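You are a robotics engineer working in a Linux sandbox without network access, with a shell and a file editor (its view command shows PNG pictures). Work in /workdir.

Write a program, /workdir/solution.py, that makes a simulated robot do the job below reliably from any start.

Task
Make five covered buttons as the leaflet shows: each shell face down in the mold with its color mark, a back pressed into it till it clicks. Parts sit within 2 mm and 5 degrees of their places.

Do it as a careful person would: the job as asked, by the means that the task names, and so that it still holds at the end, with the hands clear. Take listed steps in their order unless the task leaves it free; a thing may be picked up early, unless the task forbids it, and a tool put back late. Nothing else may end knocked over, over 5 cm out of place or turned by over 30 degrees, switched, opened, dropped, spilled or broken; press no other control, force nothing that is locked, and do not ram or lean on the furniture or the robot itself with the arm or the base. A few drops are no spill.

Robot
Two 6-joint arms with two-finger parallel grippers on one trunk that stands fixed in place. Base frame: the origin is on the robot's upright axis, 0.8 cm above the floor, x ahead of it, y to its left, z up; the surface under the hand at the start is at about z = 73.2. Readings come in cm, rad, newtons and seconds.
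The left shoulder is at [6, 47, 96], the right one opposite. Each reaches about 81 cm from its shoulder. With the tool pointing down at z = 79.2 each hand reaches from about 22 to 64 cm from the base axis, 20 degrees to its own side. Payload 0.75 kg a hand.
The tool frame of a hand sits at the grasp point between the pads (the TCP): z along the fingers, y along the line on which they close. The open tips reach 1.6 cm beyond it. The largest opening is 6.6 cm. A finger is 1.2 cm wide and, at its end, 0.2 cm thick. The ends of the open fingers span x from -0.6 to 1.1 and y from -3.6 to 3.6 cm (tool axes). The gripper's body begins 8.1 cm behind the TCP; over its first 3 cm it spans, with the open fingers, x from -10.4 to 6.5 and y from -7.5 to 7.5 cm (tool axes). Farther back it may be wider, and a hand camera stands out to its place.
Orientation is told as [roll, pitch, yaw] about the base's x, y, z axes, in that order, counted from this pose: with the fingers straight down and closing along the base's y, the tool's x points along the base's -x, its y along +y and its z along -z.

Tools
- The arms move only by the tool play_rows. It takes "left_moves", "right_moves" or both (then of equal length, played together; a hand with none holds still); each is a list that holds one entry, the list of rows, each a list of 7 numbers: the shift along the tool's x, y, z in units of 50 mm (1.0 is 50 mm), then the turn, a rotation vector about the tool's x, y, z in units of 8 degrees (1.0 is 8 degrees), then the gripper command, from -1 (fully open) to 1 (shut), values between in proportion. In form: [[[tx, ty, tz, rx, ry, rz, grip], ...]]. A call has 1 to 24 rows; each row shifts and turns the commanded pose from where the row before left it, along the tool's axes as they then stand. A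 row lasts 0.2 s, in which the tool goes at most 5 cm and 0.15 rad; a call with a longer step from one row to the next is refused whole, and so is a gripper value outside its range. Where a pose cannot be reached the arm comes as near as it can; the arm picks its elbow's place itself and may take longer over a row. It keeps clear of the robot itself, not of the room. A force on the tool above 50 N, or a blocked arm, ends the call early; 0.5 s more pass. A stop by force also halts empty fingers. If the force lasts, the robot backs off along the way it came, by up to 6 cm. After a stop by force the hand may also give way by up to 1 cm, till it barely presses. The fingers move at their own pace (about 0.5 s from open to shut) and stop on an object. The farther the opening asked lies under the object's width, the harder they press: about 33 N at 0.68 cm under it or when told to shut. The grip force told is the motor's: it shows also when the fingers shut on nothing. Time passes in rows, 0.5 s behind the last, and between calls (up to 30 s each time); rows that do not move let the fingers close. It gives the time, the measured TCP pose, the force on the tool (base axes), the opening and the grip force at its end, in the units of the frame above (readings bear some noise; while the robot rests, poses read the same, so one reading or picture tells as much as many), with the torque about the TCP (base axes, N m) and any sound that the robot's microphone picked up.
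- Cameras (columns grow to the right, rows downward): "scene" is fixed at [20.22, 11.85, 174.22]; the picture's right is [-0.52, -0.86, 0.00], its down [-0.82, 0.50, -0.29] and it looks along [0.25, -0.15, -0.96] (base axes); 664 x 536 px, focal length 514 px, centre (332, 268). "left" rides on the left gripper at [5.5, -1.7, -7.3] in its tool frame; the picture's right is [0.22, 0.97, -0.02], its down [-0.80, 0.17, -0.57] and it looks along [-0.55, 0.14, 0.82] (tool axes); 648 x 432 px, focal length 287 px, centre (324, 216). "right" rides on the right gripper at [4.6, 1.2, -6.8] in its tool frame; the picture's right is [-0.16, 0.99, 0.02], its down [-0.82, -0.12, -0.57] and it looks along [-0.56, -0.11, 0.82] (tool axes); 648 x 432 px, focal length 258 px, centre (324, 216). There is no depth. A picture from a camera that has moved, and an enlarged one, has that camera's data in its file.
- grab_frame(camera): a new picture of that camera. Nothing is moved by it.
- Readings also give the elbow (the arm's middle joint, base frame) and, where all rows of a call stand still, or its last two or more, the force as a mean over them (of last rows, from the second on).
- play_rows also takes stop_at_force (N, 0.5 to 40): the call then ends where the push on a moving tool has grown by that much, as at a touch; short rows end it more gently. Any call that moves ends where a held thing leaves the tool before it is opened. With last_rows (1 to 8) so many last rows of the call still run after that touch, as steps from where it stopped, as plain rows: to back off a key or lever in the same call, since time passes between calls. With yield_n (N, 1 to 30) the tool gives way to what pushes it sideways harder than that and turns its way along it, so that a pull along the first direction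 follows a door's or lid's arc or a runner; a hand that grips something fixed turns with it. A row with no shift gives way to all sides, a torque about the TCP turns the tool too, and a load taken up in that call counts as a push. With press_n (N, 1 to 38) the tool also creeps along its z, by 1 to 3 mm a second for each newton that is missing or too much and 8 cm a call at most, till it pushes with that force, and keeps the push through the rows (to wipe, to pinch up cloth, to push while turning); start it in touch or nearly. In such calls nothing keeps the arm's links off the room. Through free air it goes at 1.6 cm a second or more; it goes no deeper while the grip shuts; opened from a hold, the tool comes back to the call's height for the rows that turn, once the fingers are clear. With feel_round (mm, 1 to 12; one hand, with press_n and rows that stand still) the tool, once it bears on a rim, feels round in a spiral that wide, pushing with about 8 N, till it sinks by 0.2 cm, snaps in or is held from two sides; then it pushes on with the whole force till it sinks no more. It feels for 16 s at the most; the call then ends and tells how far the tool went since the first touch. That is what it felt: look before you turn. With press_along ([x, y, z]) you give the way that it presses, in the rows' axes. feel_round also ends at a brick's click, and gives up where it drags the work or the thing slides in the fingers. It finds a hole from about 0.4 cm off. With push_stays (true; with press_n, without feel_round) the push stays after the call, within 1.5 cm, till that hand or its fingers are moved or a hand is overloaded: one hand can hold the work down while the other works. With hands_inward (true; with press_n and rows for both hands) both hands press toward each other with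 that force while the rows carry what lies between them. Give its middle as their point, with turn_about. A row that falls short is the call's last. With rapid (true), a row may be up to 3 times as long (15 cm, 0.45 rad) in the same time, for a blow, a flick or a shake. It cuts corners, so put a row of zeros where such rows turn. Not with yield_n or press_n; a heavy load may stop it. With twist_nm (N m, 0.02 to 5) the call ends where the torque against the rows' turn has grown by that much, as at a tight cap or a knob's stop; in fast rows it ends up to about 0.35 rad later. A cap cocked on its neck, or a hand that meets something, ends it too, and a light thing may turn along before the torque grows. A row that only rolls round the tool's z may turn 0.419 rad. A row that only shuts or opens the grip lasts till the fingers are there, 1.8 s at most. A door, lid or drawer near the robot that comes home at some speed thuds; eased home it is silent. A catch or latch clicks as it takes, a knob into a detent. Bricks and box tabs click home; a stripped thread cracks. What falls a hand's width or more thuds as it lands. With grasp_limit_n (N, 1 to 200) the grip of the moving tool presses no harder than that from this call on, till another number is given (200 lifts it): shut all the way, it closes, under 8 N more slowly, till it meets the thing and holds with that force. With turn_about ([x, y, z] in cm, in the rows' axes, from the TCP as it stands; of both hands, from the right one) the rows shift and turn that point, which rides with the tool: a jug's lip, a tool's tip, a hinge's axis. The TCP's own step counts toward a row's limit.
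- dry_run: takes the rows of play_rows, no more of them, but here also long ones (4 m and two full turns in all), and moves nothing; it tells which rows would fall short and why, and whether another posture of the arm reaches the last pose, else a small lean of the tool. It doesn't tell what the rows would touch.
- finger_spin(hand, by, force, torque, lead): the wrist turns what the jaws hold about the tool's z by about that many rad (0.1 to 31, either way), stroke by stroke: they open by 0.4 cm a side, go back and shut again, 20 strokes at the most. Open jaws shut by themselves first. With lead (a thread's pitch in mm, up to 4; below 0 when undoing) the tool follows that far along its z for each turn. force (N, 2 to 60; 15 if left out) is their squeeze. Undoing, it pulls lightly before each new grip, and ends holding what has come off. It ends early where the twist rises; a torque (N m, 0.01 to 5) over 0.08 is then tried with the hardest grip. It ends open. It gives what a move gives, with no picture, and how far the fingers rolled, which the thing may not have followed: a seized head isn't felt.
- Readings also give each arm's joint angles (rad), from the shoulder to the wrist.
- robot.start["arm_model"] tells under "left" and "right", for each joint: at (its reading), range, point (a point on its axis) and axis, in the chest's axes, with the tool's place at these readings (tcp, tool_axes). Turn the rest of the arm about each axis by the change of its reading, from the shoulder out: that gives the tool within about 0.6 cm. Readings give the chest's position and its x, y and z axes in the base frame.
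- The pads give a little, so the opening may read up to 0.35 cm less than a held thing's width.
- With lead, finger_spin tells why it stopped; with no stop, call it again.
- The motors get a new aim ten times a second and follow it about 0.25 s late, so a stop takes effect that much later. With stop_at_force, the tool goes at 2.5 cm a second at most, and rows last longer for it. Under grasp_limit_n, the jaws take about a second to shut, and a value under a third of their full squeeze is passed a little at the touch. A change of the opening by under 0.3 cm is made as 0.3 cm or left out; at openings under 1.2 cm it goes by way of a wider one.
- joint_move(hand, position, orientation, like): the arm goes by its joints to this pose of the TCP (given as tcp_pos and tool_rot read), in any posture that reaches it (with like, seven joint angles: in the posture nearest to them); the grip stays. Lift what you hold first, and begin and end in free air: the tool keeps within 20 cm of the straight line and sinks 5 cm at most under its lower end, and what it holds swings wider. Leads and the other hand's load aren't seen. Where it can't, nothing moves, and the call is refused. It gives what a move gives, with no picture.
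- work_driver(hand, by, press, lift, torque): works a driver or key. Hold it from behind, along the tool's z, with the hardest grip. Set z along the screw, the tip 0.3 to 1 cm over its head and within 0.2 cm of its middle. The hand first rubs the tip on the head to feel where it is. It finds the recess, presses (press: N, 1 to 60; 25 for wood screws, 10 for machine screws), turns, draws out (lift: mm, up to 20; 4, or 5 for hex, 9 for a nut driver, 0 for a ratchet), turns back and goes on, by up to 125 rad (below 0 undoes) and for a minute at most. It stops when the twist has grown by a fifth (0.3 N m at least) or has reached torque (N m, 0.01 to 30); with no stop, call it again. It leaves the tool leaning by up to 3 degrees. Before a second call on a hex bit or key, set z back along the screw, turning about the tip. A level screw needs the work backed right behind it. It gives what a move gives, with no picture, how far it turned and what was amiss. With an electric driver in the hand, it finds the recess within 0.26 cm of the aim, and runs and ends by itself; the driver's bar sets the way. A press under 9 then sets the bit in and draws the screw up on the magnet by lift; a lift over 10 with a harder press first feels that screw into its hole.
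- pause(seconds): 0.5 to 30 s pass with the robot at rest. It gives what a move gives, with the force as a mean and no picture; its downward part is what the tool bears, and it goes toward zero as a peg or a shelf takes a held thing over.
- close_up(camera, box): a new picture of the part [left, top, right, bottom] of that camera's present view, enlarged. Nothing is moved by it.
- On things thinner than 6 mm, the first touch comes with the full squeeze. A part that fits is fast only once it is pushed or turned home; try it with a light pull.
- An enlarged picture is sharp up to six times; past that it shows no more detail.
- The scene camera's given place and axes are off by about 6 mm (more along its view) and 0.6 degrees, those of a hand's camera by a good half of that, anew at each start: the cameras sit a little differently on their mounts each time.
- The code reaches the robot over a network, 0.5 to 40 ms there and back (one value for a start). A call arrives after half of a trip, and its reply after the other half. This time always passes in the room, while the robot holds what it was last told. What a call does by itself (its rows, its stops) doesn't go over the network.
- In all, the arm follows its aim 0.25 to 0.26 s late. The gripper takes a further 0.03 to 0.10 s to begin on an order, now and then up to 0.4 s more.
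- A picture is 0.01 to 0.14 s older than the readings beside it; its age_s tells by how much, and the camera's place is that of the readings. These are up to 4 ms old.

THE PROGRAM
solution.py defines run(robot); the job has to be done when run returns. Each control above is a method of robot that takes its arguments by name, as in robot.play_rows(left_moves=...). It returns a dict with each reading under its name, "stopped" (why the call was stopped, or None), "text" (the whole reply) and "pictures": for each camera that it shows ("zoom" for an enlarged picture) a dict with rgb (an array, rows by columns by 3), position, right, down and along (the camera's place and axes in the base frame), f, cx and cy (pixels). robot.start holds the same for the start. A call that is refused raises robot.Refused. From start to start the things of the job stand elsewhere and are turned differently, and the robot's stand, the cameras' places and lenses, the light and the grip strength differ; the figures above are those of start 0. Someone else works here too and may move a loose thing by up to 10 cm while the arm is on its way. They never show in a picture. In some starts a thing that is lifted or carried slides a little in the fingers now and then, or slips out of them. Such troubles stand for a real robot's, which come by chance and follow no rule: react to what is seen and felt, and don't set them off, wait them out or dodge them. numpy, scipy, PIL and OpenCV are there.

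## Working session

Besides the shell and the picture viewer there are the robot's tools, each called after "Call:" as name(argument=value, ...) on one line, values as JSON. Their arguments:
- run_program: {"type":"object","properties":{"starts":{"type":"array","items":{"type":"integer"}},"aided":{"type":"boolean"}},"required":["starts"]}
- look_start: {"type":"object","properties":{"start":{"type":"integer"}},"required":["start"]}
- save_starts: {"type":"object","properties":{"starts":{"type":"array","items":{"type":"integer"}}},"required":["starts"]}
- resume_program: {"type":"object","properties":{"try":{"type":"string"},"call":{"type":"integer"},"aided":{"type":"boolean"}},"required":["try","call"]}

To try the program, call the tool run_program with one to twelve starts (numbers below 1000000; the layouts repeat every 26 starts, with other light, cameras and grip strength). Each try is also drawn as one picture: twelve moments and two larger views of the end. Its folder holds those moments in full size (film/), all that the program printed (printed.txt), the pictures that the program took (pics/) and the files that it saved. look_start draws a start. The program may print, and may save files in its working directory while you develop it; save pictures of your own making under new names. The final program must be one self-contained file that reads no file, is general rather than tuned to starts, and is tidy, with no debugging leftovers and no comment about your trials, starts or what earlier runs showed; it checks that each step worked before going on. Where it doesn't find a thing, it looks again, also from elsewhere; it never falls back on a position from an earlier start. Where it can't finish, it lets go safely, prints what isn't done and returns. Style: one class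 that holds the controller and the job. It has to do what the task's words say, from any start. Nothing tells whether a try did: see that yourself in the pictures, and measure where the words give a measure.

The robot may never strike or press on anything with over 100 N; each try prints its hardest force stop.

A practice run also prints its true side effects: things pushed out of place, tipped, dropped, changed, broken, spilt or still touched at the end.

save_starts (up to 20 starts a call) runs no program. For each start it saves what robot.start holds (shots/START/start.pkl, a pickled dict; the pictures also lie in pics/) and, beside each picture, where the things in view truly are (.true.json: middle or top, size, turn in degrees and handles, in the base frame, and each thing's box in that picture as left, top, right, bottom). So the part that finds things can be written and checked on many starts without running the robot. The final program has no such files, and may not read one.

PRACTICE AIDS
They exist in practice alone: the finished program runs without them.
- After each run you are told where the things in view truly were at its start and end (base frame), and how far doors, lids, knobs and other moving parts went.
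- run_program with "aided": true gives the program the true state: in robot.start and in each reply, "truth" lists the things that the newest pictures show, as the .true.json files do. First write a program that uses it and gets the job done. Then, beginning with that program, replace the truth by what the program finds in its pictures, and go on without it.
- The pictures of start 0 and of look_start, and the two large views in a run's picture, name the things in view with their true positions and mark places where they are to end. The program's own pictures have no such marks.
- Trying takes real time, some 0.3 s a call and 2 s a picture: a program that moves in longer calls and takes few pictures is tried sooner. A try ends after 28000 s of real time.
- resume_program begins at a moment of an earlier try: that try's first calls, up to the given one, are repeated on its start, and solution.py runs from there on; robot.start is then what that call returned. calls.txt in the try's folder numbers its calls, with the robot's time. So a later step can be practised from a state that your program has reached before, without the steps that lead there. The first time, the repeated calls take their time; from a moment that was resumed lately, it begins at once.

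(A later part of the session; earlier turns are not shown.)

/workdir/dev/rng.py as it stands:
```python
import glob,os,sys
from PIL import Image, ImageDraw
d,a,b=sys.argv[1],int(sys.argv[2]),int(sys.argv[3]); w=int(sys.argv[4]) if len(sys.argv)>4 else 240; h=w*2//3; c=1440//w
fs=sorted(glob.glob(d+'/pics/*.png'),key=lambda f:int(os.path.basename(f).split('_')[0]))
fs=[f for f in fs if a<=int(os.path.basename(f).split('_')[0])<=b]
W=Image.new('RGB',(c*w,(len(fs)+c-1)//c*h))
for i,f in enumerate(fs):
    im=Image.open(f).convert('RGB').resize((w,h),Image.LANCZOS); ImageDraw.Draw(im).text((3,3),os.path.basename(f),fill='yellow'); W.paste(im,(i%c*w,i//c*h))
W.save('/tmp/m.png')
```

```bash
cd /workdir && cat src/01_const.py src/12_shapes.py src/20_arm.py
```

```text
# The mat: the size of its cells, and its rough height, which the cameras refine
CELL, MAT_HEIGHT = 2.54, 74.0

# The robot
JOINTS = [0, 1, 3, 4, 5, 6]                 # the third of the seven readings is a fixed joint
FINE_JOINTS = [1, 3, 4]                     # shoulder and wrist make the last millimetres
LAG_RISING = np.array([.003, .007, .006, .003, .006, .005])         # command minus angle, by friction
LAG_FALLING = np.array([-.003, -.023, -.005, -.003, -.008, -.005])
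STIFFNESS = np.array([270, 270, 270, 70, 70, 70]) * 100.0           # N cm / rad
OPEN, TIP_BEYOND_TCP = 6.6, 1.6
GRIPPER_BODY = np.array([(x, side * y, -9.7) for x, y in ((6.5, 3), (2, 7.5), (-2, 7.5), (-10.4, 3.5))
                         for side in (-1, 1)])
# Points of the fingers, the gripper's body and the wrist, and how far ahead of the base the trunk keeps them
HAND_POINTS = np.array([(0, 4.1, -5), (0, -4.1, -5), (0, 2.4, -10.8), (0, -2.4, -10.8), (-5.9, 0, -26.6)])
TRUNK_FRONT = np.array([20.4, 20.4, 22.2, 22.2, 17.0])
# What an arm's readings may miss: joint offsets, a shift of the stand, a shift and a turn of the camera
ARM_DOUBT = np.diag([.04, .02, .02, .07, .05, .05] + [3, 3, 1.2] + [.3] * 3 + [.008] * 3) ** 2
BELIEVABLE = 6                              # standard deviations
DOWN = np.diag([-1.0, 1, -1, 1])
UP = np.array([0, 0, 1.0])

# The things at scale 1. Each has its origin in the middle of its rim's top; a back's x runs along its shank.
SHELL_RADIUS = {"small": 1.45, "medium": 1.9, "large": 2.4}
MOLDS = [("small", 11.2), ("medium", 6.2), ("large", 0.0), ("medium", -6.2), ("small", -11.2)]
MOLD_TOP, MOLD_DEPTH, MOLD_WALL, SHELL_HEIGHT, SHELL_DEPTH, DISC_HEIGHT = 2.9, 0.7, 0.456, 1.1, 0.35, 0.3
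DOME_FOOT = 0.62                            # the height of an overturned shell's shoulder
SHANK = np.array([1.3, 0.5, 1.0])
MARK = np.array([-4.15, 0, -0.7])           # a colour mark, from its mold
BLOCK_MIDDLE, BLOCK_HALF = np.array([-0.9, 0, -0.7]), np.array([4.5, 14.05])

# Working
CLEAR_HEIGHT = 6.6                          # the fingertips cross the table this high
PACE = 3.5                                  # cm a row
PATIENCE = 600                              # seconds for one part
TOUCH, HARDEST_PRESS = 10, 35               # N
IN_LINE = np.radians(5)                     # by how much a shank may be turned
PARK = (26, 35)                             # ahead of and beside the robot
CALIBRATION_STATIONS = [(32, 20, 24, 0, -10), (40, 25, 15, 30, 10), (38, 30, 20, -70, -20), (28, 12, 14, -45, 0),
                        (26, 20, 10, 0, 0)]
TRAY = (-3, 26)                             # ahead of and beside the block: where parts are looked for first
VIEWPOINTS = [(11, 27, 0), (2, 31, -80), (-4, 22, 0), (-4, 4, -30), (8, 5, -70), (3, 35, 70), (-15, 15, -20),
              (19, 30, 0)]                  # and where else, with the camera's yaw
DETOUR = 4                                  # planning costs: a stop on the mat,
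END_GRIP, ASKEW = 25, 40                    # a shank held by its ends, or set out of line,
BALKED = 10                                 # a posture in which a step has failed,
CRAMPED = 200                               # and, as a last resort, the gripper's body close by something
SURE = 0.5                                  # the share of its edges by which a part is known


# A shape is an array of edge samples, each a point, the edge's direction and a face that shows the edge.

def ring(radius, height, outward=0, count=48):
    """A circular edge that shows from above, from outside (outward 1) or from inside (-1)."""
    angle = np.linspace(0, 2 * np.pi, count, endpoint=False)
    radial = np.stack([np.cos(angle), np.sin(angle), 0 * angle], axis=1)
    face = outward * radial + UP * (not outward)
    return np.stack([radius * radial + height * UP, np.cross(UP, radial), face], axis=1)


def line(a, b, face, count=8):
    points = np.linspace(a, b, count + 2)[1:-1]
    return np.stack(np.broadcast_arrays(points, unit(np.subtract(b, a)), face), axis=1)


def placed(shape, T=np.eye(4), scale=1.0):
    shape = shape @ T[:3, :3].T
    shape[:, 0] = shape[:, 0] * scale + T[:3, 3]
    return shape


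def mold_outside(radius):
    return np.vstack([ring(radius + MOLD_WALL, -0.03), ring(radius + MOLD_WALL, -0.63, 1)])


def mold_inside(radius):
    return np.vstack([ring(radius + 0.178, 0), ring(radius + 0.058, -0.12), ring(radius + 0.045, -MOLD_DEPTH, -1)])


def shell_rings(radius):
    return np.vstack([ring(radius, -0.07), ring(radius - 0.16, 0), ring(radius - 0.26, -0.1),
                      ring(radius - 0.26, -SHELL_DEPTH, -1)])


def back_rings(radius):
    return np.vstack([ring(radius, -0.05), ring(radius - 0.05, 0), ring(radius - 0.205, 0), ring(0.8, 0),
                      ring(radius, -0.215, 1)])


def underside_rings(radius):
    return np.vstack([ring(radius - 0.085, 0), ring(radius, -0.085), ring(radius, -0.25, 1)])


def dome_rings(radius):
    """The outline of an overturned shell: the far half of its shoulder and the near half of its foot."""
    return np.vstack([ring(radius, 0, -1, 96), ring(radius, -DOME_FOOT, 1, 96)]) + np.outer((0, 0, 0.11), UP)


def pleats_shape(radius):
    """The wavy edge of the cloth that is tucked into a shell."""
    angle = (np.arange(26)[:, None] + [-0.2, -0.07, 0.07, 0.2]).reshape(-1, 1) * np.pi / 13
    radial = np.hstack([np.cos(angle), np.sin(angle), 0 * angle])
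    share = 0.62 + 0.04 * np.sin(13 * angle)
    run = unit(share * np.cross(UP, radial) + 0.52 * np.cos(13 * angle) * radial)
    past_wall = unit((radius * (1 - share) - 0.2) * UP - SHELL_DEPTH * radial)
    return np.stack([radius * share * radial - SHELL_DEPTH * UP, run, past_wall], axis=1)


def shank_shape():
    x, y, z = SHANK * (0.5, 0.5, 1)
    edges = []
    for a, b in product((-1, 1), repeat=2):
        edges += [line((a * x, b * y, 0), (a * x, b * y, z - 0.2), face) for face in ((a, 0, 0), (0, b, 0))]
        edges.append(line((0, b * y, z), (a * (x - 0.2), b * y, z), UP))
        edges.append(line((0, b * y, 0), (a * x, b * y, 0), (0, b, 0), 4))
    return np.vstack(edges)


def finger_corners(side, width, length):
    """A fingertip's corners, indexed by tip or root, inner or outer face, far or camera's side."""
    tip = np.array([[(x, side * (width / 2 + y), 0) for x in (-0.5, 0.5)] for y in (0, 0.14)])
    taper = np.array([[(x, side * y, -1) for x in (-0.37, 0.19)] for y in (0.1, 0.44)])
    return np.stack([tip, tip + length * taper])


def fingers_shape(width):
    edges = []
    for side in (-1, 1):
        tip, root = finger_corners(side, width, 1.2)
        edges += [line(tip[0, 0], tip[0, 1], -UP), line(tip[0, 0], root[0, 0], -UP), line(tip[1, 1], root[1, 1], -UP)]
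    return np.vstack(edges)


# Turns about the vertical, and tilts away from it, that are tried in planning and in recognising.
SPINS = np.array([spin(k * np.pi / 12) for k in range(24)])
LEANS = [np.eye(4)] + [pose(turn=(tilt * np.cos(way), tilt * np.sin(way), 0))
                       for tilt, count in ((0.3, 6), (0.55, 12), (0.75, 14), (0.93, 16))
                       for way in np.arange(count) * 2 * np.pi / count]


class ButtonMaker:
    """Controls the two arms, finds the things with the hands' cameras, and does the job."""


    # ------------------------------------------------------------------ arms

    def make_arm(self, name):
        """An arm's kinematic model, its camera's mount and its state."""
        start = self.robot.start
        model, chest = start["arm_model"][name], np.array(start["chest position"])
        arm = Record(name=name, side=1 if name == "left" else -1,
                     opening=OPEN, load=None, parked=False, sag=0, balked=[],
                     zero=np.array(model["at"])[JOINTS], limits=np.array(model["range"])[JOINTS],
                     points=np.array(model["point"])[JOINTS] + chest, axes=unit(np.array(model["axis"])[JOINTS]),
                     tool=pose(model["tcp"] + chest, turn_of(np.array(model["tool_axes"]).T)))
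        view = self.as_view(start["pictures"][name])
        arm.mount, arm.half_view = inverse(arm.tool) @ view.pose, np.arctan(view.centre[1] / view.f)
        arm.eye = pose((0, 0, -TIP_BEYOND_TCP)) @ arm.mount
        arm.error, arm.doubt, arm.seen_at = np.zeros(15), ARM_DOUBT, arm.zero
        self.adopt_reading(arm)
        return arm

    def other(self, arm):
        return self.arms[arm is self.arms[0]]

    @staticmethod
    def forward(arm, q):
        """The tool's pose as the robot reckons it, and its Jacobian."""
        T, axes, points = np.eye(4), np.empty((6, 3)), np.empty((6, 3))
        for i in range(6):
            axes[i], points[i] = T[:3, :3] @ arm.axes[i], apply(T, arm.points[i])
            T = T @ pose(turn=arm.axes[i] * (q[i] - arm.zero[i]))
            T[:3, 3] = points[i] - T[:3, :3] @ arm.points[i]
        T = T @ arm.tool
        return T, np.vstack([np.cross(axes, T[:3, 3] - points).T, axes.T])

    def true_forward(self, arm, q):
        """The hand's calibrated pose on the mat, and its Jacobian."""
        tool, J = self.forward(arm, q + arm.error[:6])
        tool = pose(arm.error[6:9]) @ self.base @ tool
        hand = tool @ nudged(arm.mount, arm.error[9:]) @ inverse(arm.eye)
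        shifts, turns = self.base[:3, :3] @ J[:3], self.base[:3, :3] @ J[3:]
        return hand, np.vstack([shifts + np.cross(turns.T, hand[:3, 3] - tool[:3, 3]).T, turns])

    @staticmethod
    def solve(forward, arm, goal, q):
        """Joint angles near q for the goal, and by how much they miss it."""
        scale = np.array([1, 1, 1, 20, 20, 20.0])
        for _ in range(25):
            T, J = forward(arm, q)
            miss, J = gap(T, goal) * scale, J * scale[:, None]
            if norm(miss) < 1e-3:
                break
            step = np.linalg.solve(J.T @ J + (0.01 + norm(miss)) * np.eye(6), J.T @ miss)
            q = q + step / max(1, np.abs(step).max() / 0.4)
        return q, norm(miss)

    def read_tool(self, arm):
        turn = Rotation.from_euler("xyz", self.reading[arm.name + "_tool_rot"]).as_rotvec()
        return pose(self.reading[arm.name + "_tcp_pos"], turn) @ DOWN

    def joints(self, arm, tool=None):
        """The joint angles, refined by the finer reading of the tool's pose."""
        rough = np.array(self.reading[arm.name + "_joint angles"])[JOINTS]
        return self.solve(self.forward, arm, self.read_tool(arm) if tool is None else tool, rough)[0]

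    def hand(self, arm):
        return self.true_forward(arm, self.joints(arm))[0]

    def width(self, arm):
        return self.reading[arm.name + "_gripper_width"]

    def pressure(self, arm):
        return self.reading[arm.name + "_contact_force"][2]

    def adopt_reading(self, arm):
        """After a stop the commanded pose is the measured one."""
        arm.sent, arm.aim = self.read_tool(arm), self.joints(arm)

    @staticmethod
    def angles(arm, tools):
        """The angles between the links, with the elbow up, for any array of tool poses."""
        upper, fore, hand = norm(np.diff(np.vstack([arm.points[[1, 2, 4]], arm.tool[:3, 3]]), axis=0))
        closing, pointing, tcp = np.moveaxis(tools[..., :3, 1:], -1, 0)
        out = tcp - hand * pointing - arm.points[1]
        span, bearing = norm(out), np.arctan2(out[..., 1], out[..., 0])
        slope = np.arcsin(out[..., 2] / span)
        rise, fall = (np.arccos(np.clip((a * a + span * span - b * b) / (2 * a * span), -1, 1))
                      for a, b in ((upper, fore), (fore, upper)))
        ahead = unit(out * (1, 1, 0))
        forearm = ahead * np.cos(slope - fall)[..., None] + UP * np.sin(slope - fall)[..., None]
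        hinge = unit(np.cross(forearm, pointing))
        return np.stack([-arm.side * bearing, -slope - rise, rise + fall,
                         -arm.side * angle_about(forearm, np.cross(UP, ahead), hinge),
                         angle_about(hinge, forearm, pointing),
                         -arm.side * angle_about(pointing, hinge, closing)], axis=-1)

    @staticmethod
    def room(arm, q):
        """How far the joints are from their limits."""
        return np.minimum(q - arm.limits[:, 0], arm.limits[:, 1] - q).min(axis=-1)

    def postures(self, arm, hands):
        """Joint angles for any array of hand poses, and by how much they stay within their ranges."""
        tools = inverse(pose(arm.error[6:9]) @ self.base) @ hands @ arm.eye @ inverse(nudged(arm.mount, arm.error[9:]))
        angles = self.angles(arm, tools) - arm.error[:6]
        q = angles + arm.zero - self.angles(arm, arm.tool)
        return q, np.minimum.reduce([self.room(arm, q), angles[..., 2] - 0.2, q[..., 4] - 0.25])

    def play(self, arm, aims, rest=1):
        """Sends the arm through these commanded joint angles, a row each. False if it was stopped."""
        way = [arm.aim]
        for aim in list(aims) + [aims[-1]] * rest:
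            step = gap(self.forward(arm, way[-1])[0], self.forward(arm, aim)[0])
            way.extend(np.linspace(way[-1], aim, int(max(norm(step[:3]) / 4.7, norm(step[3:]) / 0.141)) + 2)[1:])
        for first in range(1, len(way), 24):
            rows, sent = [], arm.sent
            for aim in way[first:first + 24]:
                tool = self.forward(arm, aim)[0]
                step, sent = inverse(sent) @ tool, tool
                row = np.r_[step[:3, 3] / 5, turn_of(step) / np.radians(8), 1 - 2 * arm.opening / OPEN]
                rows.append(np.round(row, 7).tolist())
            self.reading = self.robot.play_rows(**{arm.name + "_moves": [rows]})
            arm.sent, arm.aim = sent, aim
            self.clicked |= any(sound in self.reading["text"].partition("heard")[2] for sound in ("snap", "click"))
            if self.reading["stopped"]:
                self.adopt_reading(arm)
                return False
            if "out of reach" in self.reading["text"]:
                arm.balked.append(way[-1])
                self.renew_command(arm)
                return False
        return True

    def renew_command(self, arm):
        """Commands a known pose, a little above the hand, after rows have fallen short."""
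        try:
            tool = raised(self.read_tool(arm), 1)
            self.reading = self.robot.joint_move(hand=arm.name, position=tool[:3, 3].tolist(),
                                                 orientation=list(self.reading[arm.name + "_tool_rot"]),
                                                 like=list(self.reading[arm.name + "_joint angles"]))
            arm.sent, arm.aim = tool, self.joints(arm, tool)
        except self.robot.Refused:
            self.adopt_reading(arm)

    def glide(self, arm, aim, pace, rest=1):
        """Takes the command along a straight line to the aim, by pace cm a row at most."""
        begin, end = arm.sent[:3, 3], self.forward(arm, aim)[0][:3, 3]
        count = int(norm(end - begin) / pace) + 1
        while True:
            shares = np.linspace(0, 1, count + 1)[:, None]
            seeds = arm.aim + shares * (aim - arm.aim)
            tools = [self.forward(arm, q)[0] for q in seeds]
            widest = max(norm(gap(a, b)[3:]) for a, b in zip(tools, tools[1:]))
            if widest < 0.14:
                break
            count = int(count * widest / 0.14) + 1
        for tool, share in zip(tools, shares):
            tool[:3, 3] = begin + share * (end - begin)
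        way = [self.solve(self.forward, arm, tool, q) + (q,) for tool, q in zip(tools[1:-1], seeds[1:-1])]
        straight = all(miss < 0.05 and self.room(arm, exact) > 0 for exact, miss, _ in way)
        return self.play(arm, [exact if straight else q for exact, _, q in way] + [aim], rest)

    def level_way(self, arm, begin, end):
        """Joint angles, a row each, for a straight way on which the hand turns about the vertical; or None."""
        turn = yaw_of(end @ inverse(begin))
        lean = gap(spin(turn) @ begin, end)[3:]
        shift = end[:3, 3] - begin[:3, 3]
        for turn in (turn, turn - np.copysign(2 * np.pi, turn)):
            count = int(max(norm(shift) / PACE, (abs(turn) + norm(lean)) / 0.11)) + 1
            hands = [pose(begin[:3, 3] + share * shift) @ spin((share - 1) * turn) @ pose(turn=(share - 1) * lean)
                     @ pose(turn=turn_of(end)) for share in np.linspace(0, 1, count + 1)]
            q, room = self.postures(arm, np.array(hands))
            if room[1:].min() > -0.03 and np.abs(np.diff(q, axis=0)).max() < 0.5:
                return q[1:]
        return None

    def lead(self, arm):
        """How far the command lies below the hand, as an angle of the shoulder."""
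        q = self.joints(arm)
        lifts = self.forward(arm, q)[1][2]
        return lifts @ (arm.aim - q) / lifts[1]

    def note_sag(self, arm, before):
        """Learns from a move up or down how far the shoulder sags."""
        shift = gap(before, self.hand(arm))
        if abs(shift[2]) > max(0.1, 0.7 * norm(shift[:2])):
            usual = LAG_RISING[1] if shift[2] < 0 else LAG_FALLING[1] - .004
            arm.sag = np.clip(self.lead(arm) - usual, -.025, min(arm.sag + .004, .005))

    def move(self, arm, hand, rest=1):
        """Moves the hand to a pose, leading each joint by its friction."""
        goal, room = self.postures(arm, hand)
        if room < -0.12:
            raise Mishap(f"the {arm.name} arm cannot reach that far")
        goal, q, before = self.solve(self.true_forward, arm, hand, goal)[0], self.joints(arm), self.hand(arm)
        aim = goal + np.clip(arm.aim - q + 4 * (goal - q), LAG_FALLING, LAG_RISING)
        aim[1] += arm.sag
        way = self.level_way(arm, before, hand)
        if way is None or len(way) < 3:
            arrived = self.glide(arm, aim, PACE, rest)
        else:
            arrived = self.play(arm, way + np.linspace(arm.aim - q, aim - way[-1], len(way) + 1)[1:], rest)
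        if not arrived:
            raise Mishap(f"the {arm.name} arm did not get there: {self.reading['stopped'] or 'out of reach'}")
        self.note_sag(arm, before)

    def settle(self, arm, hand, sideways, vertical, tries=10):
        """Brings the fingertips the last millimetres to a pose, asking less with each try. False if it fails."""
        for count in range(tries + 1):
            now, J = self.true_forward(arm, self.joints(arm))
            miss = hand[:3, 3] - now[:3, 3]
            near = max(norm(miss[:2]) / sideways, abs(miss[2]) / vertical) < 1 + count / 8
            if near or count == tries or miss[2] < 0 and self.pressure(arm) > TOUCH:
                return near
            step = np.zeros(6)
            step[FINE_JOINTS] = 0.8 * np.linalg.solve(J[:3, FINE_JOINTS], miss)
            lead = self.lead(arm) - arm.sag
            if abs(step[1] * J[2, 1]) < vertical / 2:
                step[1] = 0
            elif step[1] > 0:
                step[1] += max(0, LAG_RISING[1] - .003 - lead)
            else:
                step[1] += min(-.002, LAG_FALLING[1] - lead)
            if not self.glide(arm, arm.aim + step, 0.6, rest=0):
                return False
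            self.note_sag(arm, now)

    def grip(self, arm, opening, rows=2):
        arm.opening = float(np.clip(opening, 0, OPEN))
        return self.play(arm, [arm.aim], rows - 1)
```

```bash
cd /workdir && cat src/50_plan.py src/60_job.py src/90_run.py
```

```text
    # ------------------------------------------------------------------ planning

    def grasps(self, part):
        """Ways to hold a part: the hand's pose in the part's frame before and after the fingers have shut
        on it, the width held, and a cost. A back turns to suit fingers that come askew."""
        found = []
        for pitch, shallow in product(np.radians(np.arange(-90, 91, 5)), (0, 1)):
            lean, dip = leaning(pitch), 0.5 * abs(np.sin(pitch))
            if part.overturned:     # the farther the hand can then swing the other way, the better
                cost = 60 * max(1.3 - abs(pitch - 0.1), 0) + 60 * shallow
            elif -0.65 < pitch < 0.9:
                cost = ((pitch - 0.1) / 0.5) ** 2 + 3 * shallow + 20 * max(pitch - 0.62, 0) * part.by_rim
            else:
                continue
            if part.by_rim:
                held = pose((0.55 * np.sin(pitch), 0, dip - 0.5 * self.scale + 0.2 * shallow)) @ lean
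                found += [(turn @ held, turn @ held, 2 * part.radius, cost) for turn in SPINS]
                continue
            by_sides = product((0, 2), (-0.5, -0.25, 0, 0.25, 0.5), (-0.25, 0, 0.25))
            for quarter, skew, roll in [(1, 0, 0), (3, 0, 0), *by_sides]:
                tips = spin(quarter * np.pi / 2) @ pose((0.3 * np.sin(pitch), 0, 0.25 + 0.8 * dip + 0.25 * shallow))
                found.append((tips @ spin(skew) @ pose(turn=(roll, 0, 0)) @ lean, tips @ lean,
                              SHANK[1 - quarter % 2] * self.scale,
                              cost + 1 + 12 * abs(skew) + 30 * abs(roll) + END_GRIP * (quarter % 2)))
        return [np.array(column) for column in zip(*found)]

    def strain(self, arm, hands, margin=0.04):
        """How awkward each hand pose is for the arm; infinite where it is out of reach."""
        q, room = self.postures(arm, hands)
        above = self.postures(arm, raised(hands, 5))[1]
        front = (inverse(self.base) @ hands)[..., 0, :]
        trunk = (front[..., :3] @ HAND_POINTS.T - TRUNK_FRONT).min(axis=-1) + front[..., 3]
        cost = (np.maximum(0.3 - room, 0) / 0.15) ** 2 + (np.maximum(4 - trunk, 0) / 1.3) ** 2
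        cost += (q[..., 3] / 1.5) ** 2 + (q[..., 5] / 3) ** 2
        cost += sum(BALKED * np.exp(-(norm(q - posture) / 0.4) ** 2) for posture in arm.balked)
        return np.where((room > margin) & (above > margin - 0.04) & (trunk > 30 * margin - 1.7), cost, np.inf)

    def obstacles(self, but=None):
        """Upright boxes with round corners, as pose of the top's middle, half sides and corner radius."""
        found = [(self.block @ pose(BLOCK_MIDDLE * self.scale), BLOCK_HALF * self.scale, 0)]
        parts = [(part, part.pose) for part in self.loose if part is not but]
        for mold in self.molds:
            found.append((self.mold_pose(mold), 0, (SHELL_RADIUS[mold.size] + MOLD_WALL) * self.scale))
            parts += [(part, self.seat(mold, part.kind)) for part in (mold.shell, mold.back) if part]
        for part, T in parts:
            found += [(raised(pose(T[:3, 3]), part.radius * np.sin(tilt_of(T))), 0, part.radius),
                      (pose(apply(T, UP * part.top)), 0, 0.7)]
        return found

    def crowding(self, arm, hands, widths, but):
        """A cost for each hand pose that comes near the things or the table; infinite where it touches them."""
        fingers = [finger_corners(side, 0, length)[1, 1] for side in (-1, 1) for length in (0, 1, 2, 3.5)]
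        points = np.vstack(fingers + [GRIPPER_BODY, arm.eye[:3, 3] + (1.5, 0, 0.5)])
        spread = np.outer(np.sign(points[:, 1]) * (points[:, 2] > -5), (0, 0.5, 0))
        margin = np.where(points[:, 2] > -5, 0, 1.3)
        points = points + spread * (widths + 0.8)[:, None, None]
        points = points @ hands[:, :3, :3].transpose(0, 2, 1) + hands[:, None, :3, 3]
        clear = points[..., 2]
        for T, half, radius in self.obstacles(but):
            clear = np.minimum(clear, np.maximum(beside(points, T, half, radius) - 0.1, points[..., 2] - T[2, 3]))
        least, clear = (clear - margin / 5).min(axis=1), (clear - margin).min(axis=1)
        return np.where(least > 0, (np.maximum(0.4 - clear, 0) / 0.25) ** 2 + CRAMPED * (clear < 0), np.inf)

    def costs(self, arm, hands, widths, but=None, margin=0.04):
        """Strain and crowding together, for any array of hand poses."""
        cost = self.strain(arm, hands, margin)
        fair = np.isfinite(cost)
        cost[fair] += self.crowding(arm, hands[fair], np.broadcast_to(widths, cost.shape)[fair], but)
        return cost

    def plan(self, part, T, goal):
        """The best arm and grasp to take a part from pose T to one of a goal's poses."""
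        best = Record(cost=np.inf, rest=None)
        before, after, widths, cost = self.grasps(part)
        holds = np.unique(after, axis=0, return_inverse=True)[1].ravel()
        for arm in self.arms:
            take = cost + self.costs(arm, T @ before, widths, part)
            ranked = np.argsort(take)
            few = ranked[np.sort(np.unique(holds[ranked], return_index=True)[1])[:400]]   # the best way to each hold
            releases = raised(goal.poses, 0.2)[:, None] @ after[few]
            total = take[few] + goal.costs[:, None] + self.costs(arm, releases, widths[few], part, goal.margin)
            choice = few[total.min(axis=0).argmin()]
            if total.min() < best.cost:
                best = Record(cost=total.min(), arm=arm, before=before[choice], after=after[choice],
                              width=widths[choice], rest=None)
        return best

    def seat_goal(self, mold, kind):
        """A part's poses in its seat. A shank is to run along the block, as on the leaflet, if at all possible."""
        askew = np.abs(SPINS[:, 0, 0]) * (kind == "back")
        costs = ASKEW * (askew > 0.01) * (self.mishaps < 5) + 5 * askew
        reserve = 0.04 if kind == "shell" else 0.08 if self.mishaps else 0.055      # the joints need room to press
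        return Record(poses=self.seat(mold, kind) @ SPINS, costs=costs, margin=reserve)

    def rest_goal(self, part, mold, spot):
        """A part's poses at a spot on the mat, with the cost of going on from there to its seat."""
        poses, onward = raised(spot, part.foot) @ SPINS[::2], self.seat_goal(mold, part.kind)
        costs = [self.plan(part, T, onward).cost for T in poses[:1 if part.kind == "shell" else len(poses) // 2]]
        return Record(poses=poses, costs=np.resize(np.minimum(costs, 3 * ASKEW), len(poses)), margin=0.04)

    def spots(self, part):
        """Free spots on the mat between the boards, those first that both arms reach best."""
        found, obstacles, grid = [], self.obstacles(part), product(range(31, 58, 2), range(-12, 13, 3))
        for x, y in sorted(grid, key=lambda at: np.hypot(at[0], 50 + abs(at[1]))):
            spot = pose(apply(self.base, (x, y, MAT_HEIGHT)))
            ahead, aside, _ = apply(inverse(self.home), spot[:3, 3])
            clear = all(beside(spot[:3, 3], *obstacle) > part.radius + 3 for obstacle in obstacles)
            if clear and (ahead < -13 or abs(aside) < 10) and all(apart(spot, T) > 5 for T in found + self.bad_spots):
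                found.append(spot)
        return found[:4]

    def route(self, part, mold):
        """A plan for a part's next move: to its seat, or to a spot from which the other hand or grasp gets there."""
        in_place = Record(poses=part.pose[None], costs=np.zeros(1), margin=0.04)
        best = self.plan(part, part.pose, in_place if part.overturned else self.seat_goal(mold, part.kind))
        for spot in self.spots(part):
            if not part.overturned and best.cost > (ASKEW if best.rest else 2 * DETOUR):
                rest = self.rest_goal(part, mold, spot)
                plan = self.plan(part, part.pose, rest)
                plan.cost, plan.rest = plan.cost + DETOUR, rest
                best = min(best, plan, key=lambda way: way.cost)
        if best.cost == np.inf:
            self.lose(part)
            raise Mishap(f"a {part.name} seems to lie out of reach")
        return best

    def release_pose(self, arm, goal):
        """The best hand pose that brings the held part to a goal."""
        load = arm.load
        twist = spin(yaw_of(load.held @ inverse(load.planned)))
        upright = pose(load.held[:3, 3], turn_of(twist @ load.planned))
        grasps = np.array([spin(turn) @ held for held in (load.held, upright) for turn in (0, -0.035, 0.035)])
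        hands = goal.poses[:, None] @ grasps
        cost = self.costs(arm, raised(hands, 0.45), load.width, load.part, goal.margin - 0.03) + goal.costs[:, None]
        cost += [2 * norm(gap(grasp, load.held)[3:] / 0.035) ** 2 for grasp in grasps]
        if not cost.min() < load.worst:
            raise Mishap(f"a {load.part.name} cannot be put down as it is held")
        return hands.reshape(-1, 4, 4)[cost.argmin()]

    def lookout(self, arm, hand, part):
        """A pose above this hand pose from which the camera has the whole part in view."""
        back = unit((hand @ arm.eye)[:3, 1] * (-1, -1, 0))
        above = raised(hand, 3.2 + 3 * abs(hand[2, 1]))
        for _ in range(14):
            _, down, along = apply(inverse(above @ arm.eye), part.pose[:3, 3] + (part.radius + 0.8) * back)
            if np.arctan2(-down, along) < arm.half_view or self.strain(arm, pose(back / 2) @ above, 0) == np.inf:
                break
            above = pose(back / 2) @ above
        while self.crowding(arm, raised(above, -1.2)[None], np.array([OPEN]), part)[0] > CRAMPED:
            above = raised(above, 0.5)
        return above

    # ------------------------------------------------------------------ handling

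    def station(self, arm, x, y, z, yaw=0, pitch=0):
        """A hand pose on the arm's own side of the table."""
        place = self.base @ pose((x, arm.side * y, MAT_HEIGHT + z))
        return place @ spin(arm.side * np.radians(yaw)) @ leaning(np.radians(pitch))

    def park(self, arm):
        if not arm.parked:
            self.cross(arm, self.station(arm, *PARK, CLEAR_HEIGHT + 1 if arm.load else 14, -45))
            arm.parked = True

    def cross(self, arm, hand, near=1.5):
        """Takes the hand to a pose; unless that is near, up clear of the things, across and down."""
        now = self.hand(arm)
        if apart(now, hand) > near or norm(gap(now, hand)[3:]) > 0.3:
            for height in (CLEAR_HEIGHT, CLEAR_HEIGHT + 3):
                begin, end = (raised(T, max(0, height - T[2, 3])) for T in (now, hand))
                if self.level_way(arm, begin, end) is not None:
                    break
            if begin[2, 3] > now[2, 3] + 0.4:
                self.move(arm, begin, rest=0)
            if end[2, 3] > hand[2, 3]:
                self.move(arm, end, rest=0)
        self.move(arm, hand)

    def travel(self, arm, hand):
        """Gets the other arm out of the way and takes the hand to a pose."""
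        self.park(self.other(arm))
        arm.parked = False
        self.cross(arm, hand)

    def calibrate_hand(self, arm):
        """Learns an arm's errors from a few looks at the mat, which have to agree, and where its fingertips are."""
        for needed in (4, 4, 3):
            views = []
            for where in CALIBRATION_STATIONS:
                self.travel(arm, self.station(arm, *where))
                views.append(self.look(arm))
                if sum(view.registered for view in views) >= needed:
                    close = self.zoom(arm, views[-1], self.hand(arm)[:3, 3], 4)
                    if self.calibrate_fingers(arm, views + [close]) > SURE:
                        return
            arm.error, arm.doubt = np.zeros(15), ARM_DOUBT
        raise Mishap(f"the {arm.name} camera does not show the mat and its fingers")

    def unlist(self, part):
        self.loose = [other for other in self.loose if other is not part]

    def lose(self, part):
        """Marks a part as one to be looked for."""
        self.unlist(part)
        self.disturbed, self.last_seen = True, part.pose

    def watch(self, arm, hand, part):
        """Renews the pose of a part, from above a hand pose or else face on."""
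        arm.opening, found = OPEN, None
        if not part.overturned:
            self.travel(arm, self.lookout(arm, hand, part))
            found = self.sight(arm, part, 1.5)
        for lean in np.outer((1, 0.5), np.cross(UP, part.pose[:3, 2])):
            if found is None and self.face(arm, pose(part.pose[:3, 3], lean) @ spin(self.random.uniform(-1, 1)), 18):
                found = self.sight(arm, part, 3)
        if found is None:
            self.lose(part)
            raise Mishap(f"a {part.name} is not where it was")
        part.pose = found if tilt_of(found) > 0.06 else pose(found[:3, 3]) @ spin(yaw_of(found))

    def take(self, part, mold):
        """Picks up a part that is meant for a mold. Gives the plan by which it is held."""
        plan = self.route(part, mold)
        for count in range(6):
            arm, expected = plan.arm, part.pose
            self.watch(arm, part.pose @ plan.before, part)
            change, hand = gap(expected, part.pose), part.pose @ plan.before
            if norm(change[:3]) > 1 or norm(change[3:]) > 0.25 or self.strain(arm, hand, 0.02) == np.inf:
                plan = self.route(part, mold)
                continue
            self.hover(arm, hand, plan.width)
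            if self.stays(arm, part.body, part.pose) or count > 1:
                break
        else:
            raise Mishap(f"a {part.name} does not show clearly")
        if self.reach_down(arm, hand):
            offset = apply(inverse(hand), self.hand(arm)[:3, 3]) * (1, 0, 1)
            self.grip(arm, 0, 3)
            if abs(self.width(arm) + 0.1 - plan.width) < 0.22:
                arm.load = Record(part=part, planned=plan.after, held=plan.after @ pose(offset), width=plan.width,
                                  worst=np.inf if plan.rest else plan.cost + ASKEW / 2)
                return plan
        arm.balked.append(arm.aim)
        self.let_go(arm, max(plan.width, self.width(arm) - 0.5))
        raise Mishap(f"the fingers missed a {part.name}")

    def hover(self, arm, hand, width):
        """Takes the fingers to just above a hand pose, opened for something of this width."""
        arm.opening = min(width + 1.2, OPEN)
        self.cross(arm, drawn_back(hand, 1.3), 3.5)

    def reach_down(self, arm, hand):
        return self.settle(arm, drawn_back(hand, 1.0), 0.12, 0.25) and self.settle(arm, hand, 0.1, 0.08)

    def check_load(self, arm):
        """Notes where the held part now is, and makes sure that it is still there."""
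        part = arm.load.part
        part.pose = self.hand(arm) @ inverse(arm.load.held)
        if self.width(arm) < 0.2:
            arm.load, arm.opening = None, OPEN
            self.lose(part)
            for mold in self.molds:     # it may have struck a finished button
                mold.checked = False
            raise Mishap(f"a {part.name} slipped out of the fingers")

    def measure_load(self, arm, wide):
        """Renews how the part sits in the fingers, between which it may have slid or swung. False if unclear."""
        self.check_load(arm)
        load, part, fits = arm.load, arm.load.part, []
        view = self.zoom(arm, wide, part.pose[:3, 3], part.radius + 0.85)
        whole = Record(**{**vars(part), "body": part.shape, "detail": part.shape})
        turns = part.turns if part.kind == "shell" else [0]
        swings = [pose(turn=0.2 * k * load.held[:3, 1]) for k in sorted(range(-4, 5), key=abs)]
        for within, leans, odds in ((0.2, swings[:1], 0.1), (0.9, swings[:1], 0.01), (0.9, swings, 0)):
            found, share = self.recognise(view, whole, part.pose, within, within / 3, leans, turns)
            fits.append((found, share + odds))
        found, share = best_of(fits)
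        if share > SURE:
            load.held = inverse(self.turned_alike(part, found)) @ self.hand(arm)
        return share > SURE

    def let_go(self, arm, width):
        """Takes the arm's weight off the fingers, opens them and draws them up."""
        aim = arm.aim.copy()
        aim[1] += min(0, arm.sag + 0.6 * LAG_FALLING[1] - self.lead(arm))
        self.glide(arm, aim, 1.5, rest=0)
        self.grip(arm, width + 1.2)
        arm.load, hand = None, self.hand(arm)
        self.move(arm, drawn_back(hand, 1.6 + 3 * abs(hand[2, 1])), rest=0)
        arm.opening = OPEN

    def set_down(self, arm, goal):
        """Puts the held part on the mat."""
        part = arm.load.part
        self.travel(arm, raised(self.release_pose(arm, goal), 2.5))
        self.measure_load(arm, self.look(arm))
        hand = self.release_pose(arm, goal)
        self.travel(arm, raised(hand, 0.6))
        self.settle(arm, raised(hand, 0.08), 0.5, 0.08, 4)
        self.check_load(arm)
        self.let_go(arm, arm.load.width)
        self.watch(arm, hand, part)
        if tilt_of(part.pose) > 0.15:
            self.bad_spots.append(part.pose)

    def drop_off(self, arm):
        """Lets go of the held part just above the mat, as nearly right side up as the hand can turn it."""
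        load, part = arm.load, arm.load.part
        self.check_load(arm)
        if part.overturned:
            self.travel(arm, self.station(arm, 28, 15, CLEAR_HEIGHT, -45))
        else:
            self.measure_load(arm, self.look(arm))
        hull = apply(inverse(load.held), np.vstack([ring(part.radius, z)[:, 0] for z in (0, -part.foot)]))
        leans = [leaning(pitch) for pitch in np.radians(np.arange(-60, 66, 3))]
        leans = [raised(lean, max(0.1 - apply(lean, hull)[:, 2].min(), 0.7)) for lean in leans]
        hands = [spot @ turn @ lean for spot, turn, lean in product(self.spots(part), SPINS, leans)]
        hands = np.reshape(hands, (-1, 4, 4))
        upright = (hands @ inverse(load.held))[:, 2, 2] * (-1 if part.overturned else 1)
        cost = self.costs(arm, hands, load.width, part) - 100 * upright
        if not np.isfinite(cost).any():
            raise Mishap(f"there is no room to put a {part.name} down")
        hand = hands[cost.argmin()]
        self.travel(arm, raised(hand, 1.2))
        self.look(arm)
        self.settle(arm, hand, 0.5, 0.1, 4)
        self.check_load(arm)
        self.let_go(arm, load.width)
        self.lose(part)

    def bring_over(self, arm, mold):
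        """Carries the held part to just over its seat. Gives the hand pose at which it is seated."""
        part = arm.load.part
        for count in range(5):
            expected = self.release_pose(arm, self.seat_goal(mold, part.kind))
            part.pose = self.seat(mold, part.kind)
            self.travel(arm, self.lookout(arm, expected, part))
            self.check_load(arm)
            view = self.track_block(arm, mold)
            if view is None:
                self.refind_block()
                continue
            if not self.measure_load(arm, view) and self.mishaps < 3:
                raise Mishap(f"a {part.name} does not show clearly in the fingers")
            hand = self.release_pose(arm, self.seat_goal(mold, part.kind))
            if apart(hand, expected) < 1.2 and norm(gap(hand, expected)[3:]) < 0.3:
                self.move(arm, raised(hand, 1.2))
                if self.stays(arm, self.block_shape(mold.along), self.mold_pose(mold)) or count > 2:
                    return hand
        raise Mishap("the mold does not show clearly")

    def seat_shell(self, arm, mold):
        """Lowers the held shell into the mold, as far as the fingers can follow. Gives the hand's pose."""
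        hand = self.bring_over(arm, mold)
        self.settle(arm, raised(hand, 0.9), 0.08, 0.15)
        tips = np.abs(self.hand(arm)[2, :2]) @ (0.55, arm.load.width / 2)
        release = max(0.15, MOLD_TOP * self.scale + 0.2 + tips - hand[2, 3])
        self.settle(arm, raised(hand, release), 0.08, 0.07, 6)
        self.check_load(arm)
        return hand

    def press_back(self, arm, mold):
        """Presses the held back into the mold's shell until it clicks. Gives the hand's pose."""
        self.clicked = False
        for _ in range(3):
            hand = self.bring_over(arm, mold)
            self.settle(arm, raised(hand, 0.6), 0.05, 0.15)
            self.settle(arm, raised(hand, 0.22), 0.1, 0.07, 3)
            self.check_load(arm)
            eased = arm.aim
            push = -self.true_forward(arm, self.joints(arm))[1][2] / STIFFNESS
            self.play(arm, [eased + 3 * push, eased + 5 * push])
            miss = gap(hand, self.hand(arm))
            if self.clicked or miss[2] < (0.45 if norm(miss[:2]) < 0.12 else 0.22):
                aims = eased + np.outer(range(8, 65), push)
                for aim in reversed(aims[self.room(arm, aims) > 0][::-4]):      # by 4 N, up to the joints' limits
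                    heard = self.clicked
                    stopped = not self.play(arm, [aim])
                    if stopped or heard or self.pressure(arm) > HARDEST_PRESS or apart(hand, self.hand(arm)) > 0.45:
                        break
            self.glide(arm, eased, 1.0)
            if self.clicked:
                return hand
        arm.balked.append(arm.aim)
        raise Mishap("the back does not click")

    def askew(self, T):
        """The angle by which the shank of a back at pose T is out of line with the row of molds."""
        return yaw_of(inverse(self.block) @ T) % np.pi - np.pi / 2

    def straighten(self, arm, hand, load):
        """Takes a pressed back by its shank once more and rolls the wrist to bring it into line.
        Fingers on the shank's sides turn it already as they shut; those on its ends do not."""
        part, meant = load.part, hand @ inverse(load.held)
        hand = pose((*gap(meant, part.pose)[:2], 0.1)) @ hand
        turns = np.array([gap(meant, part.pose)[5] * (load.width > SHANK[:2].mean()), -self.askew(meant)])
        begin, end = (hand @ spin(roll) for roll in np.clip(turns / hand[2, 2], -0.2, 0.2))
        self.hover(arm, begin, load.width)
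        if self.stays(arm, part.body, part.pose) and self.reach_down(arm, begin):
            self.grip(arm, 0, 3)
            self.play(arm, [arm.aim + self.postures(arm, end)[0] - self.postures(arm, begin)[0]])
        self.let_go(arm, load.width)
        self.watch(arm, hand, part)

    def install(self, arm, mold):
        """Puts the held part in its seat and lets go."""
        load, part = arm.load, arm.load.part
        if part.kind == "shell":
            hand = self.seat_shell(arm, mold)
        else:
            hand, mold.back = self.press_back(arm, mold), part
            self.unlist(part)
        mold.placing = (arm, load, inverse(self.block) @ hand)
        part.pose = hand @ inverse(load.held)
        self.let_go(arm, load.width)
        self.inspect(mold)

    def inspect(self, mold):
        """Checks that the part last placed in a mold sits there, and brings a turned shank into line."""
        arm, load, on_block = mold.placing
        part, hand = load.part, self.block @ on_block
        meant = part.pose = hand @ inverse(load.held)
        self.watch(arm, hand, part)
        for _ in range(2):
            if mold.back and abs(self.askew(part.pose)) > 0.65 * IN_LINE and abs(gap(meant, part.pose)[5]) < 0.5:
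                self.straighten(arm, hand, load)
        if not self.is_seated(part, mold):
            self.track_block(arm)
        if not self.is_seated(part, mold):
            raise Mishap(f"a {part.name} does not sit right")
        setattr(mold, part.kind, part)
        mold.checked = part.kind == "back" and abs(self.askew(part.pose)) < IN_LINE
        self.unlist(part)

    def review(self, mold):
        """Goes back to a finished button and inspects it anew."""
        arm, _, on_block = mold.placing
        arm.opening = OPEN
        self.travel(arm, self.lookout(arm, self.block @ on_block, mold.back))
        if not self.track_block(arm, mold):
            self.refind_block()
        self.inspect(mold)

    def is_seated(self, part, mold):
        miss = gap(self.seat(mold, part.kind), part.pose)
        return norm(miss[:2]) < 0.25 and abs(miss[2]) < 0.25 and tilt_of(part.pose) < 0.07

    # ------------------------------------------------------------------ the job

    def fetchable(self, mold, kind):
        """The loose part for a mold. Those of its kind whose place is not known are looked for first."""
        def suitable():
            return [part for part in self.loose if self.suits(part, mold, kind)]

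        if self.last_seen is not None or not suitable():
            tray = self.home @ pose((TRAY[0], TRAY[1] * (1 if kind == "shell" else -1), 0))
            for count, arm in enumerate(self.survey(self.arms, tray if self.last_seen is None else self.last_seen)):
                self.scan(arm, kind)
                if not self.missing(kind) or suitable() and count >= (2 if self.last_seen is None else 7):
                    break
            self.last_seen = None
        if not suitable():
            self.disturbed = True
            raise Mishap(f"a {mold.size} {kind} is not to be found")
        return min(suitable(), key=lambda part: apart(part.pose, self.block))

    def complete(self, mold, kind):
        """Brings the shell or the back into a mold, by as many moves as it takes."""
        part, self.mishaps, began = None, 0, self.reading["t"]
        while not getattr(mold, kind):
            if self.mishaps > 15 or self.reading["t"] > began + PATIENCE:
                raise Mishap(f"a {mold.size} {kind} does not get to its seat")
            try:
                for arm in self.arms:
                    if arm.load:
                        self.drop_off(arm)
                if not any(other is part for other in self.loose):
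                    part = self.fetchable(mold, kind)
                plan = self.take(part, mold)
                if part.overturned:
                    self.drop_off(plan.arm)
                elif plan.rest:
                    self.set_down(plan.arm, plan.rest)
                else:
                    self.install(plan.arm, mold)
            except (Mishap, self.robot.Refused) as mishap:
                self.mishaps += 1
                print("Trying again:", mishap)

    def work(self):
        """Gets its bearings, then makes the buttons."""
        self.base = self.find_mat()
        self.arms = [self.make_arm("left"), self.make_arm("right")]
        for arm in self.arms:
            self.look(arm)
        for arm in self.arms[::-1]:
            self.calibrate_hand(arm)
        self.find_block()
        self.centre_base()
        steps = list(product(SHELL_RADIUS, ("shell", "back")))      # the leaflet's order, from small to large
        for size, kind in 2 * steps:                                # a second round for what is left
            for mold in self.molds:
                if mold.size == size and (kind == "shell" or mold.shell):
                    self.attempt(self.complete, mold, kind)

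    def attempt(self, step, *arguments):
        try:
            step(*arguments)
        except (Mishap, self.robot.Refused) as mishap:
            print("Giving up:", mishap)

    def finish(self):
        """Empties the hands, looks at the buttons in doubt, takes the hands clear and tells what is not done."""
        for arm in self.arms:
            if arm.load:
                self.attempt(self.drop_off, arm)
        for mold in self.molds:
            if mold.back and not mold.checked and not any(arm.load for arm in self.arms):
                self.attempt(self.review, mold)
        for arm in self.arms:
            self.attempt(self.park, arm)
        for mold in self.molds:
            if not mold.back:
                print(f"Not done: a {mold.size} button lacks its {'back' if mold.shell else 'shell and its back'}.")
            elif not mold.checked:
                print(f"Not done: a {mold.size} button has clicked, but was not seen to sit straight in its mold.")
        if all(mold.checked for mold in self.molds):
            print("All five buttons are made.")


def run(robot):
    maker = ButtonMaker(robot)
    try:
        maker.attempt(maker.work)
    finally:
        maker.finish()
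```

```bash
cd /workdir && ls runs/060_start275/pics | wc -l; ls runs/060_start275/pics | sort -n | awk -F_ '{print $1}' | tail -1; sed -n 466,490p runs/060_start275/calls.txt | cut -c1-260
```

```text
702
1094
466 465.6 s play_rows
467 465.6 s grab_frame
468 465.6 s close_up
469 467.1 s play_rows
470 467.1 s grab_frame
471 468.4 s play_rows
472 469.1 s play_rows
473 470.1 s play_rows
474 470.8 s play_rows
475 472.1 s play_rows
476 473.2 s play_rows
477 474.0 s play_rows
478 475.5 s play_rows
479 476.2 s play_rows
480 477.2 s play_rows
481 477.2 s grab_frame
482 477.3 s close_up
483 482.3 s play_rows
484 482.3 s grab_frame
485 482.4 s close_up
486 486.7 s play_rows
487 486.7 s grab_frame
488 486.8 s close_up
489 491.8 s play_rows
490 491.8 s grab_frame
```

```bash
cd /workdir && ls runs/060_start275/pics | sort -n | awk -F_ '$1>=460 && $1<=500' | tr '\n' ' '; python3 dev/rng.py runs/060_start275 460 492 480
```

```text
470_left.json 470_left.png 471_zoom.json 471_zoom.png 475_right.json 475_right.png 476_zoom.json 476_zoom.png 478_right.json 478_right.png 489_right.json 489_right.png 490_zoom.json 490_zoom.png 491_zoom.json 491_zoom.png 493_right.json 493_right.png 
```

View /tmp/m.png

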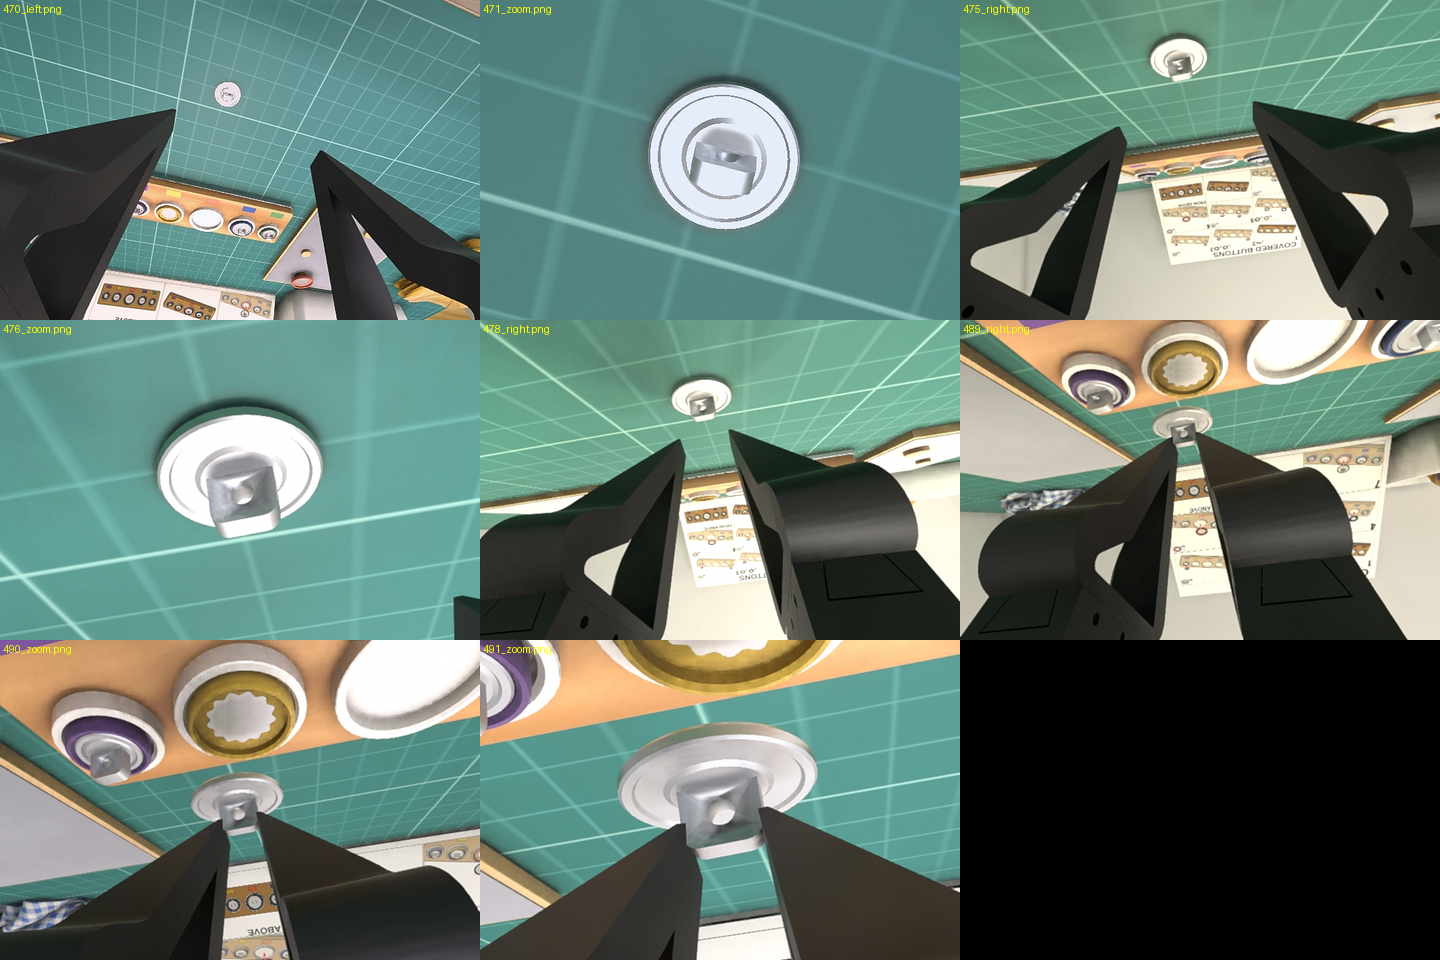

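```bash
cd /workdir && ls runs/060_start275/pics | grep png | sort -n | awk -F_ '$1>=492 && $1<=560' | tr '\n' ' '; python3 dev/rng.py runs/060_start275 493 545 480
```

```text
493_right.png 510_right.png 511_zoom.png 513_right.png 525_right.png 526_zoom.png 528_right.png 529_zoom.png 531_right.png 532_zoom.png 534_right.png 539_left.png 540_zoom.png 542_left.png 551_left.png 552_zoom.png 553_zoom.png 555_left.png 
```

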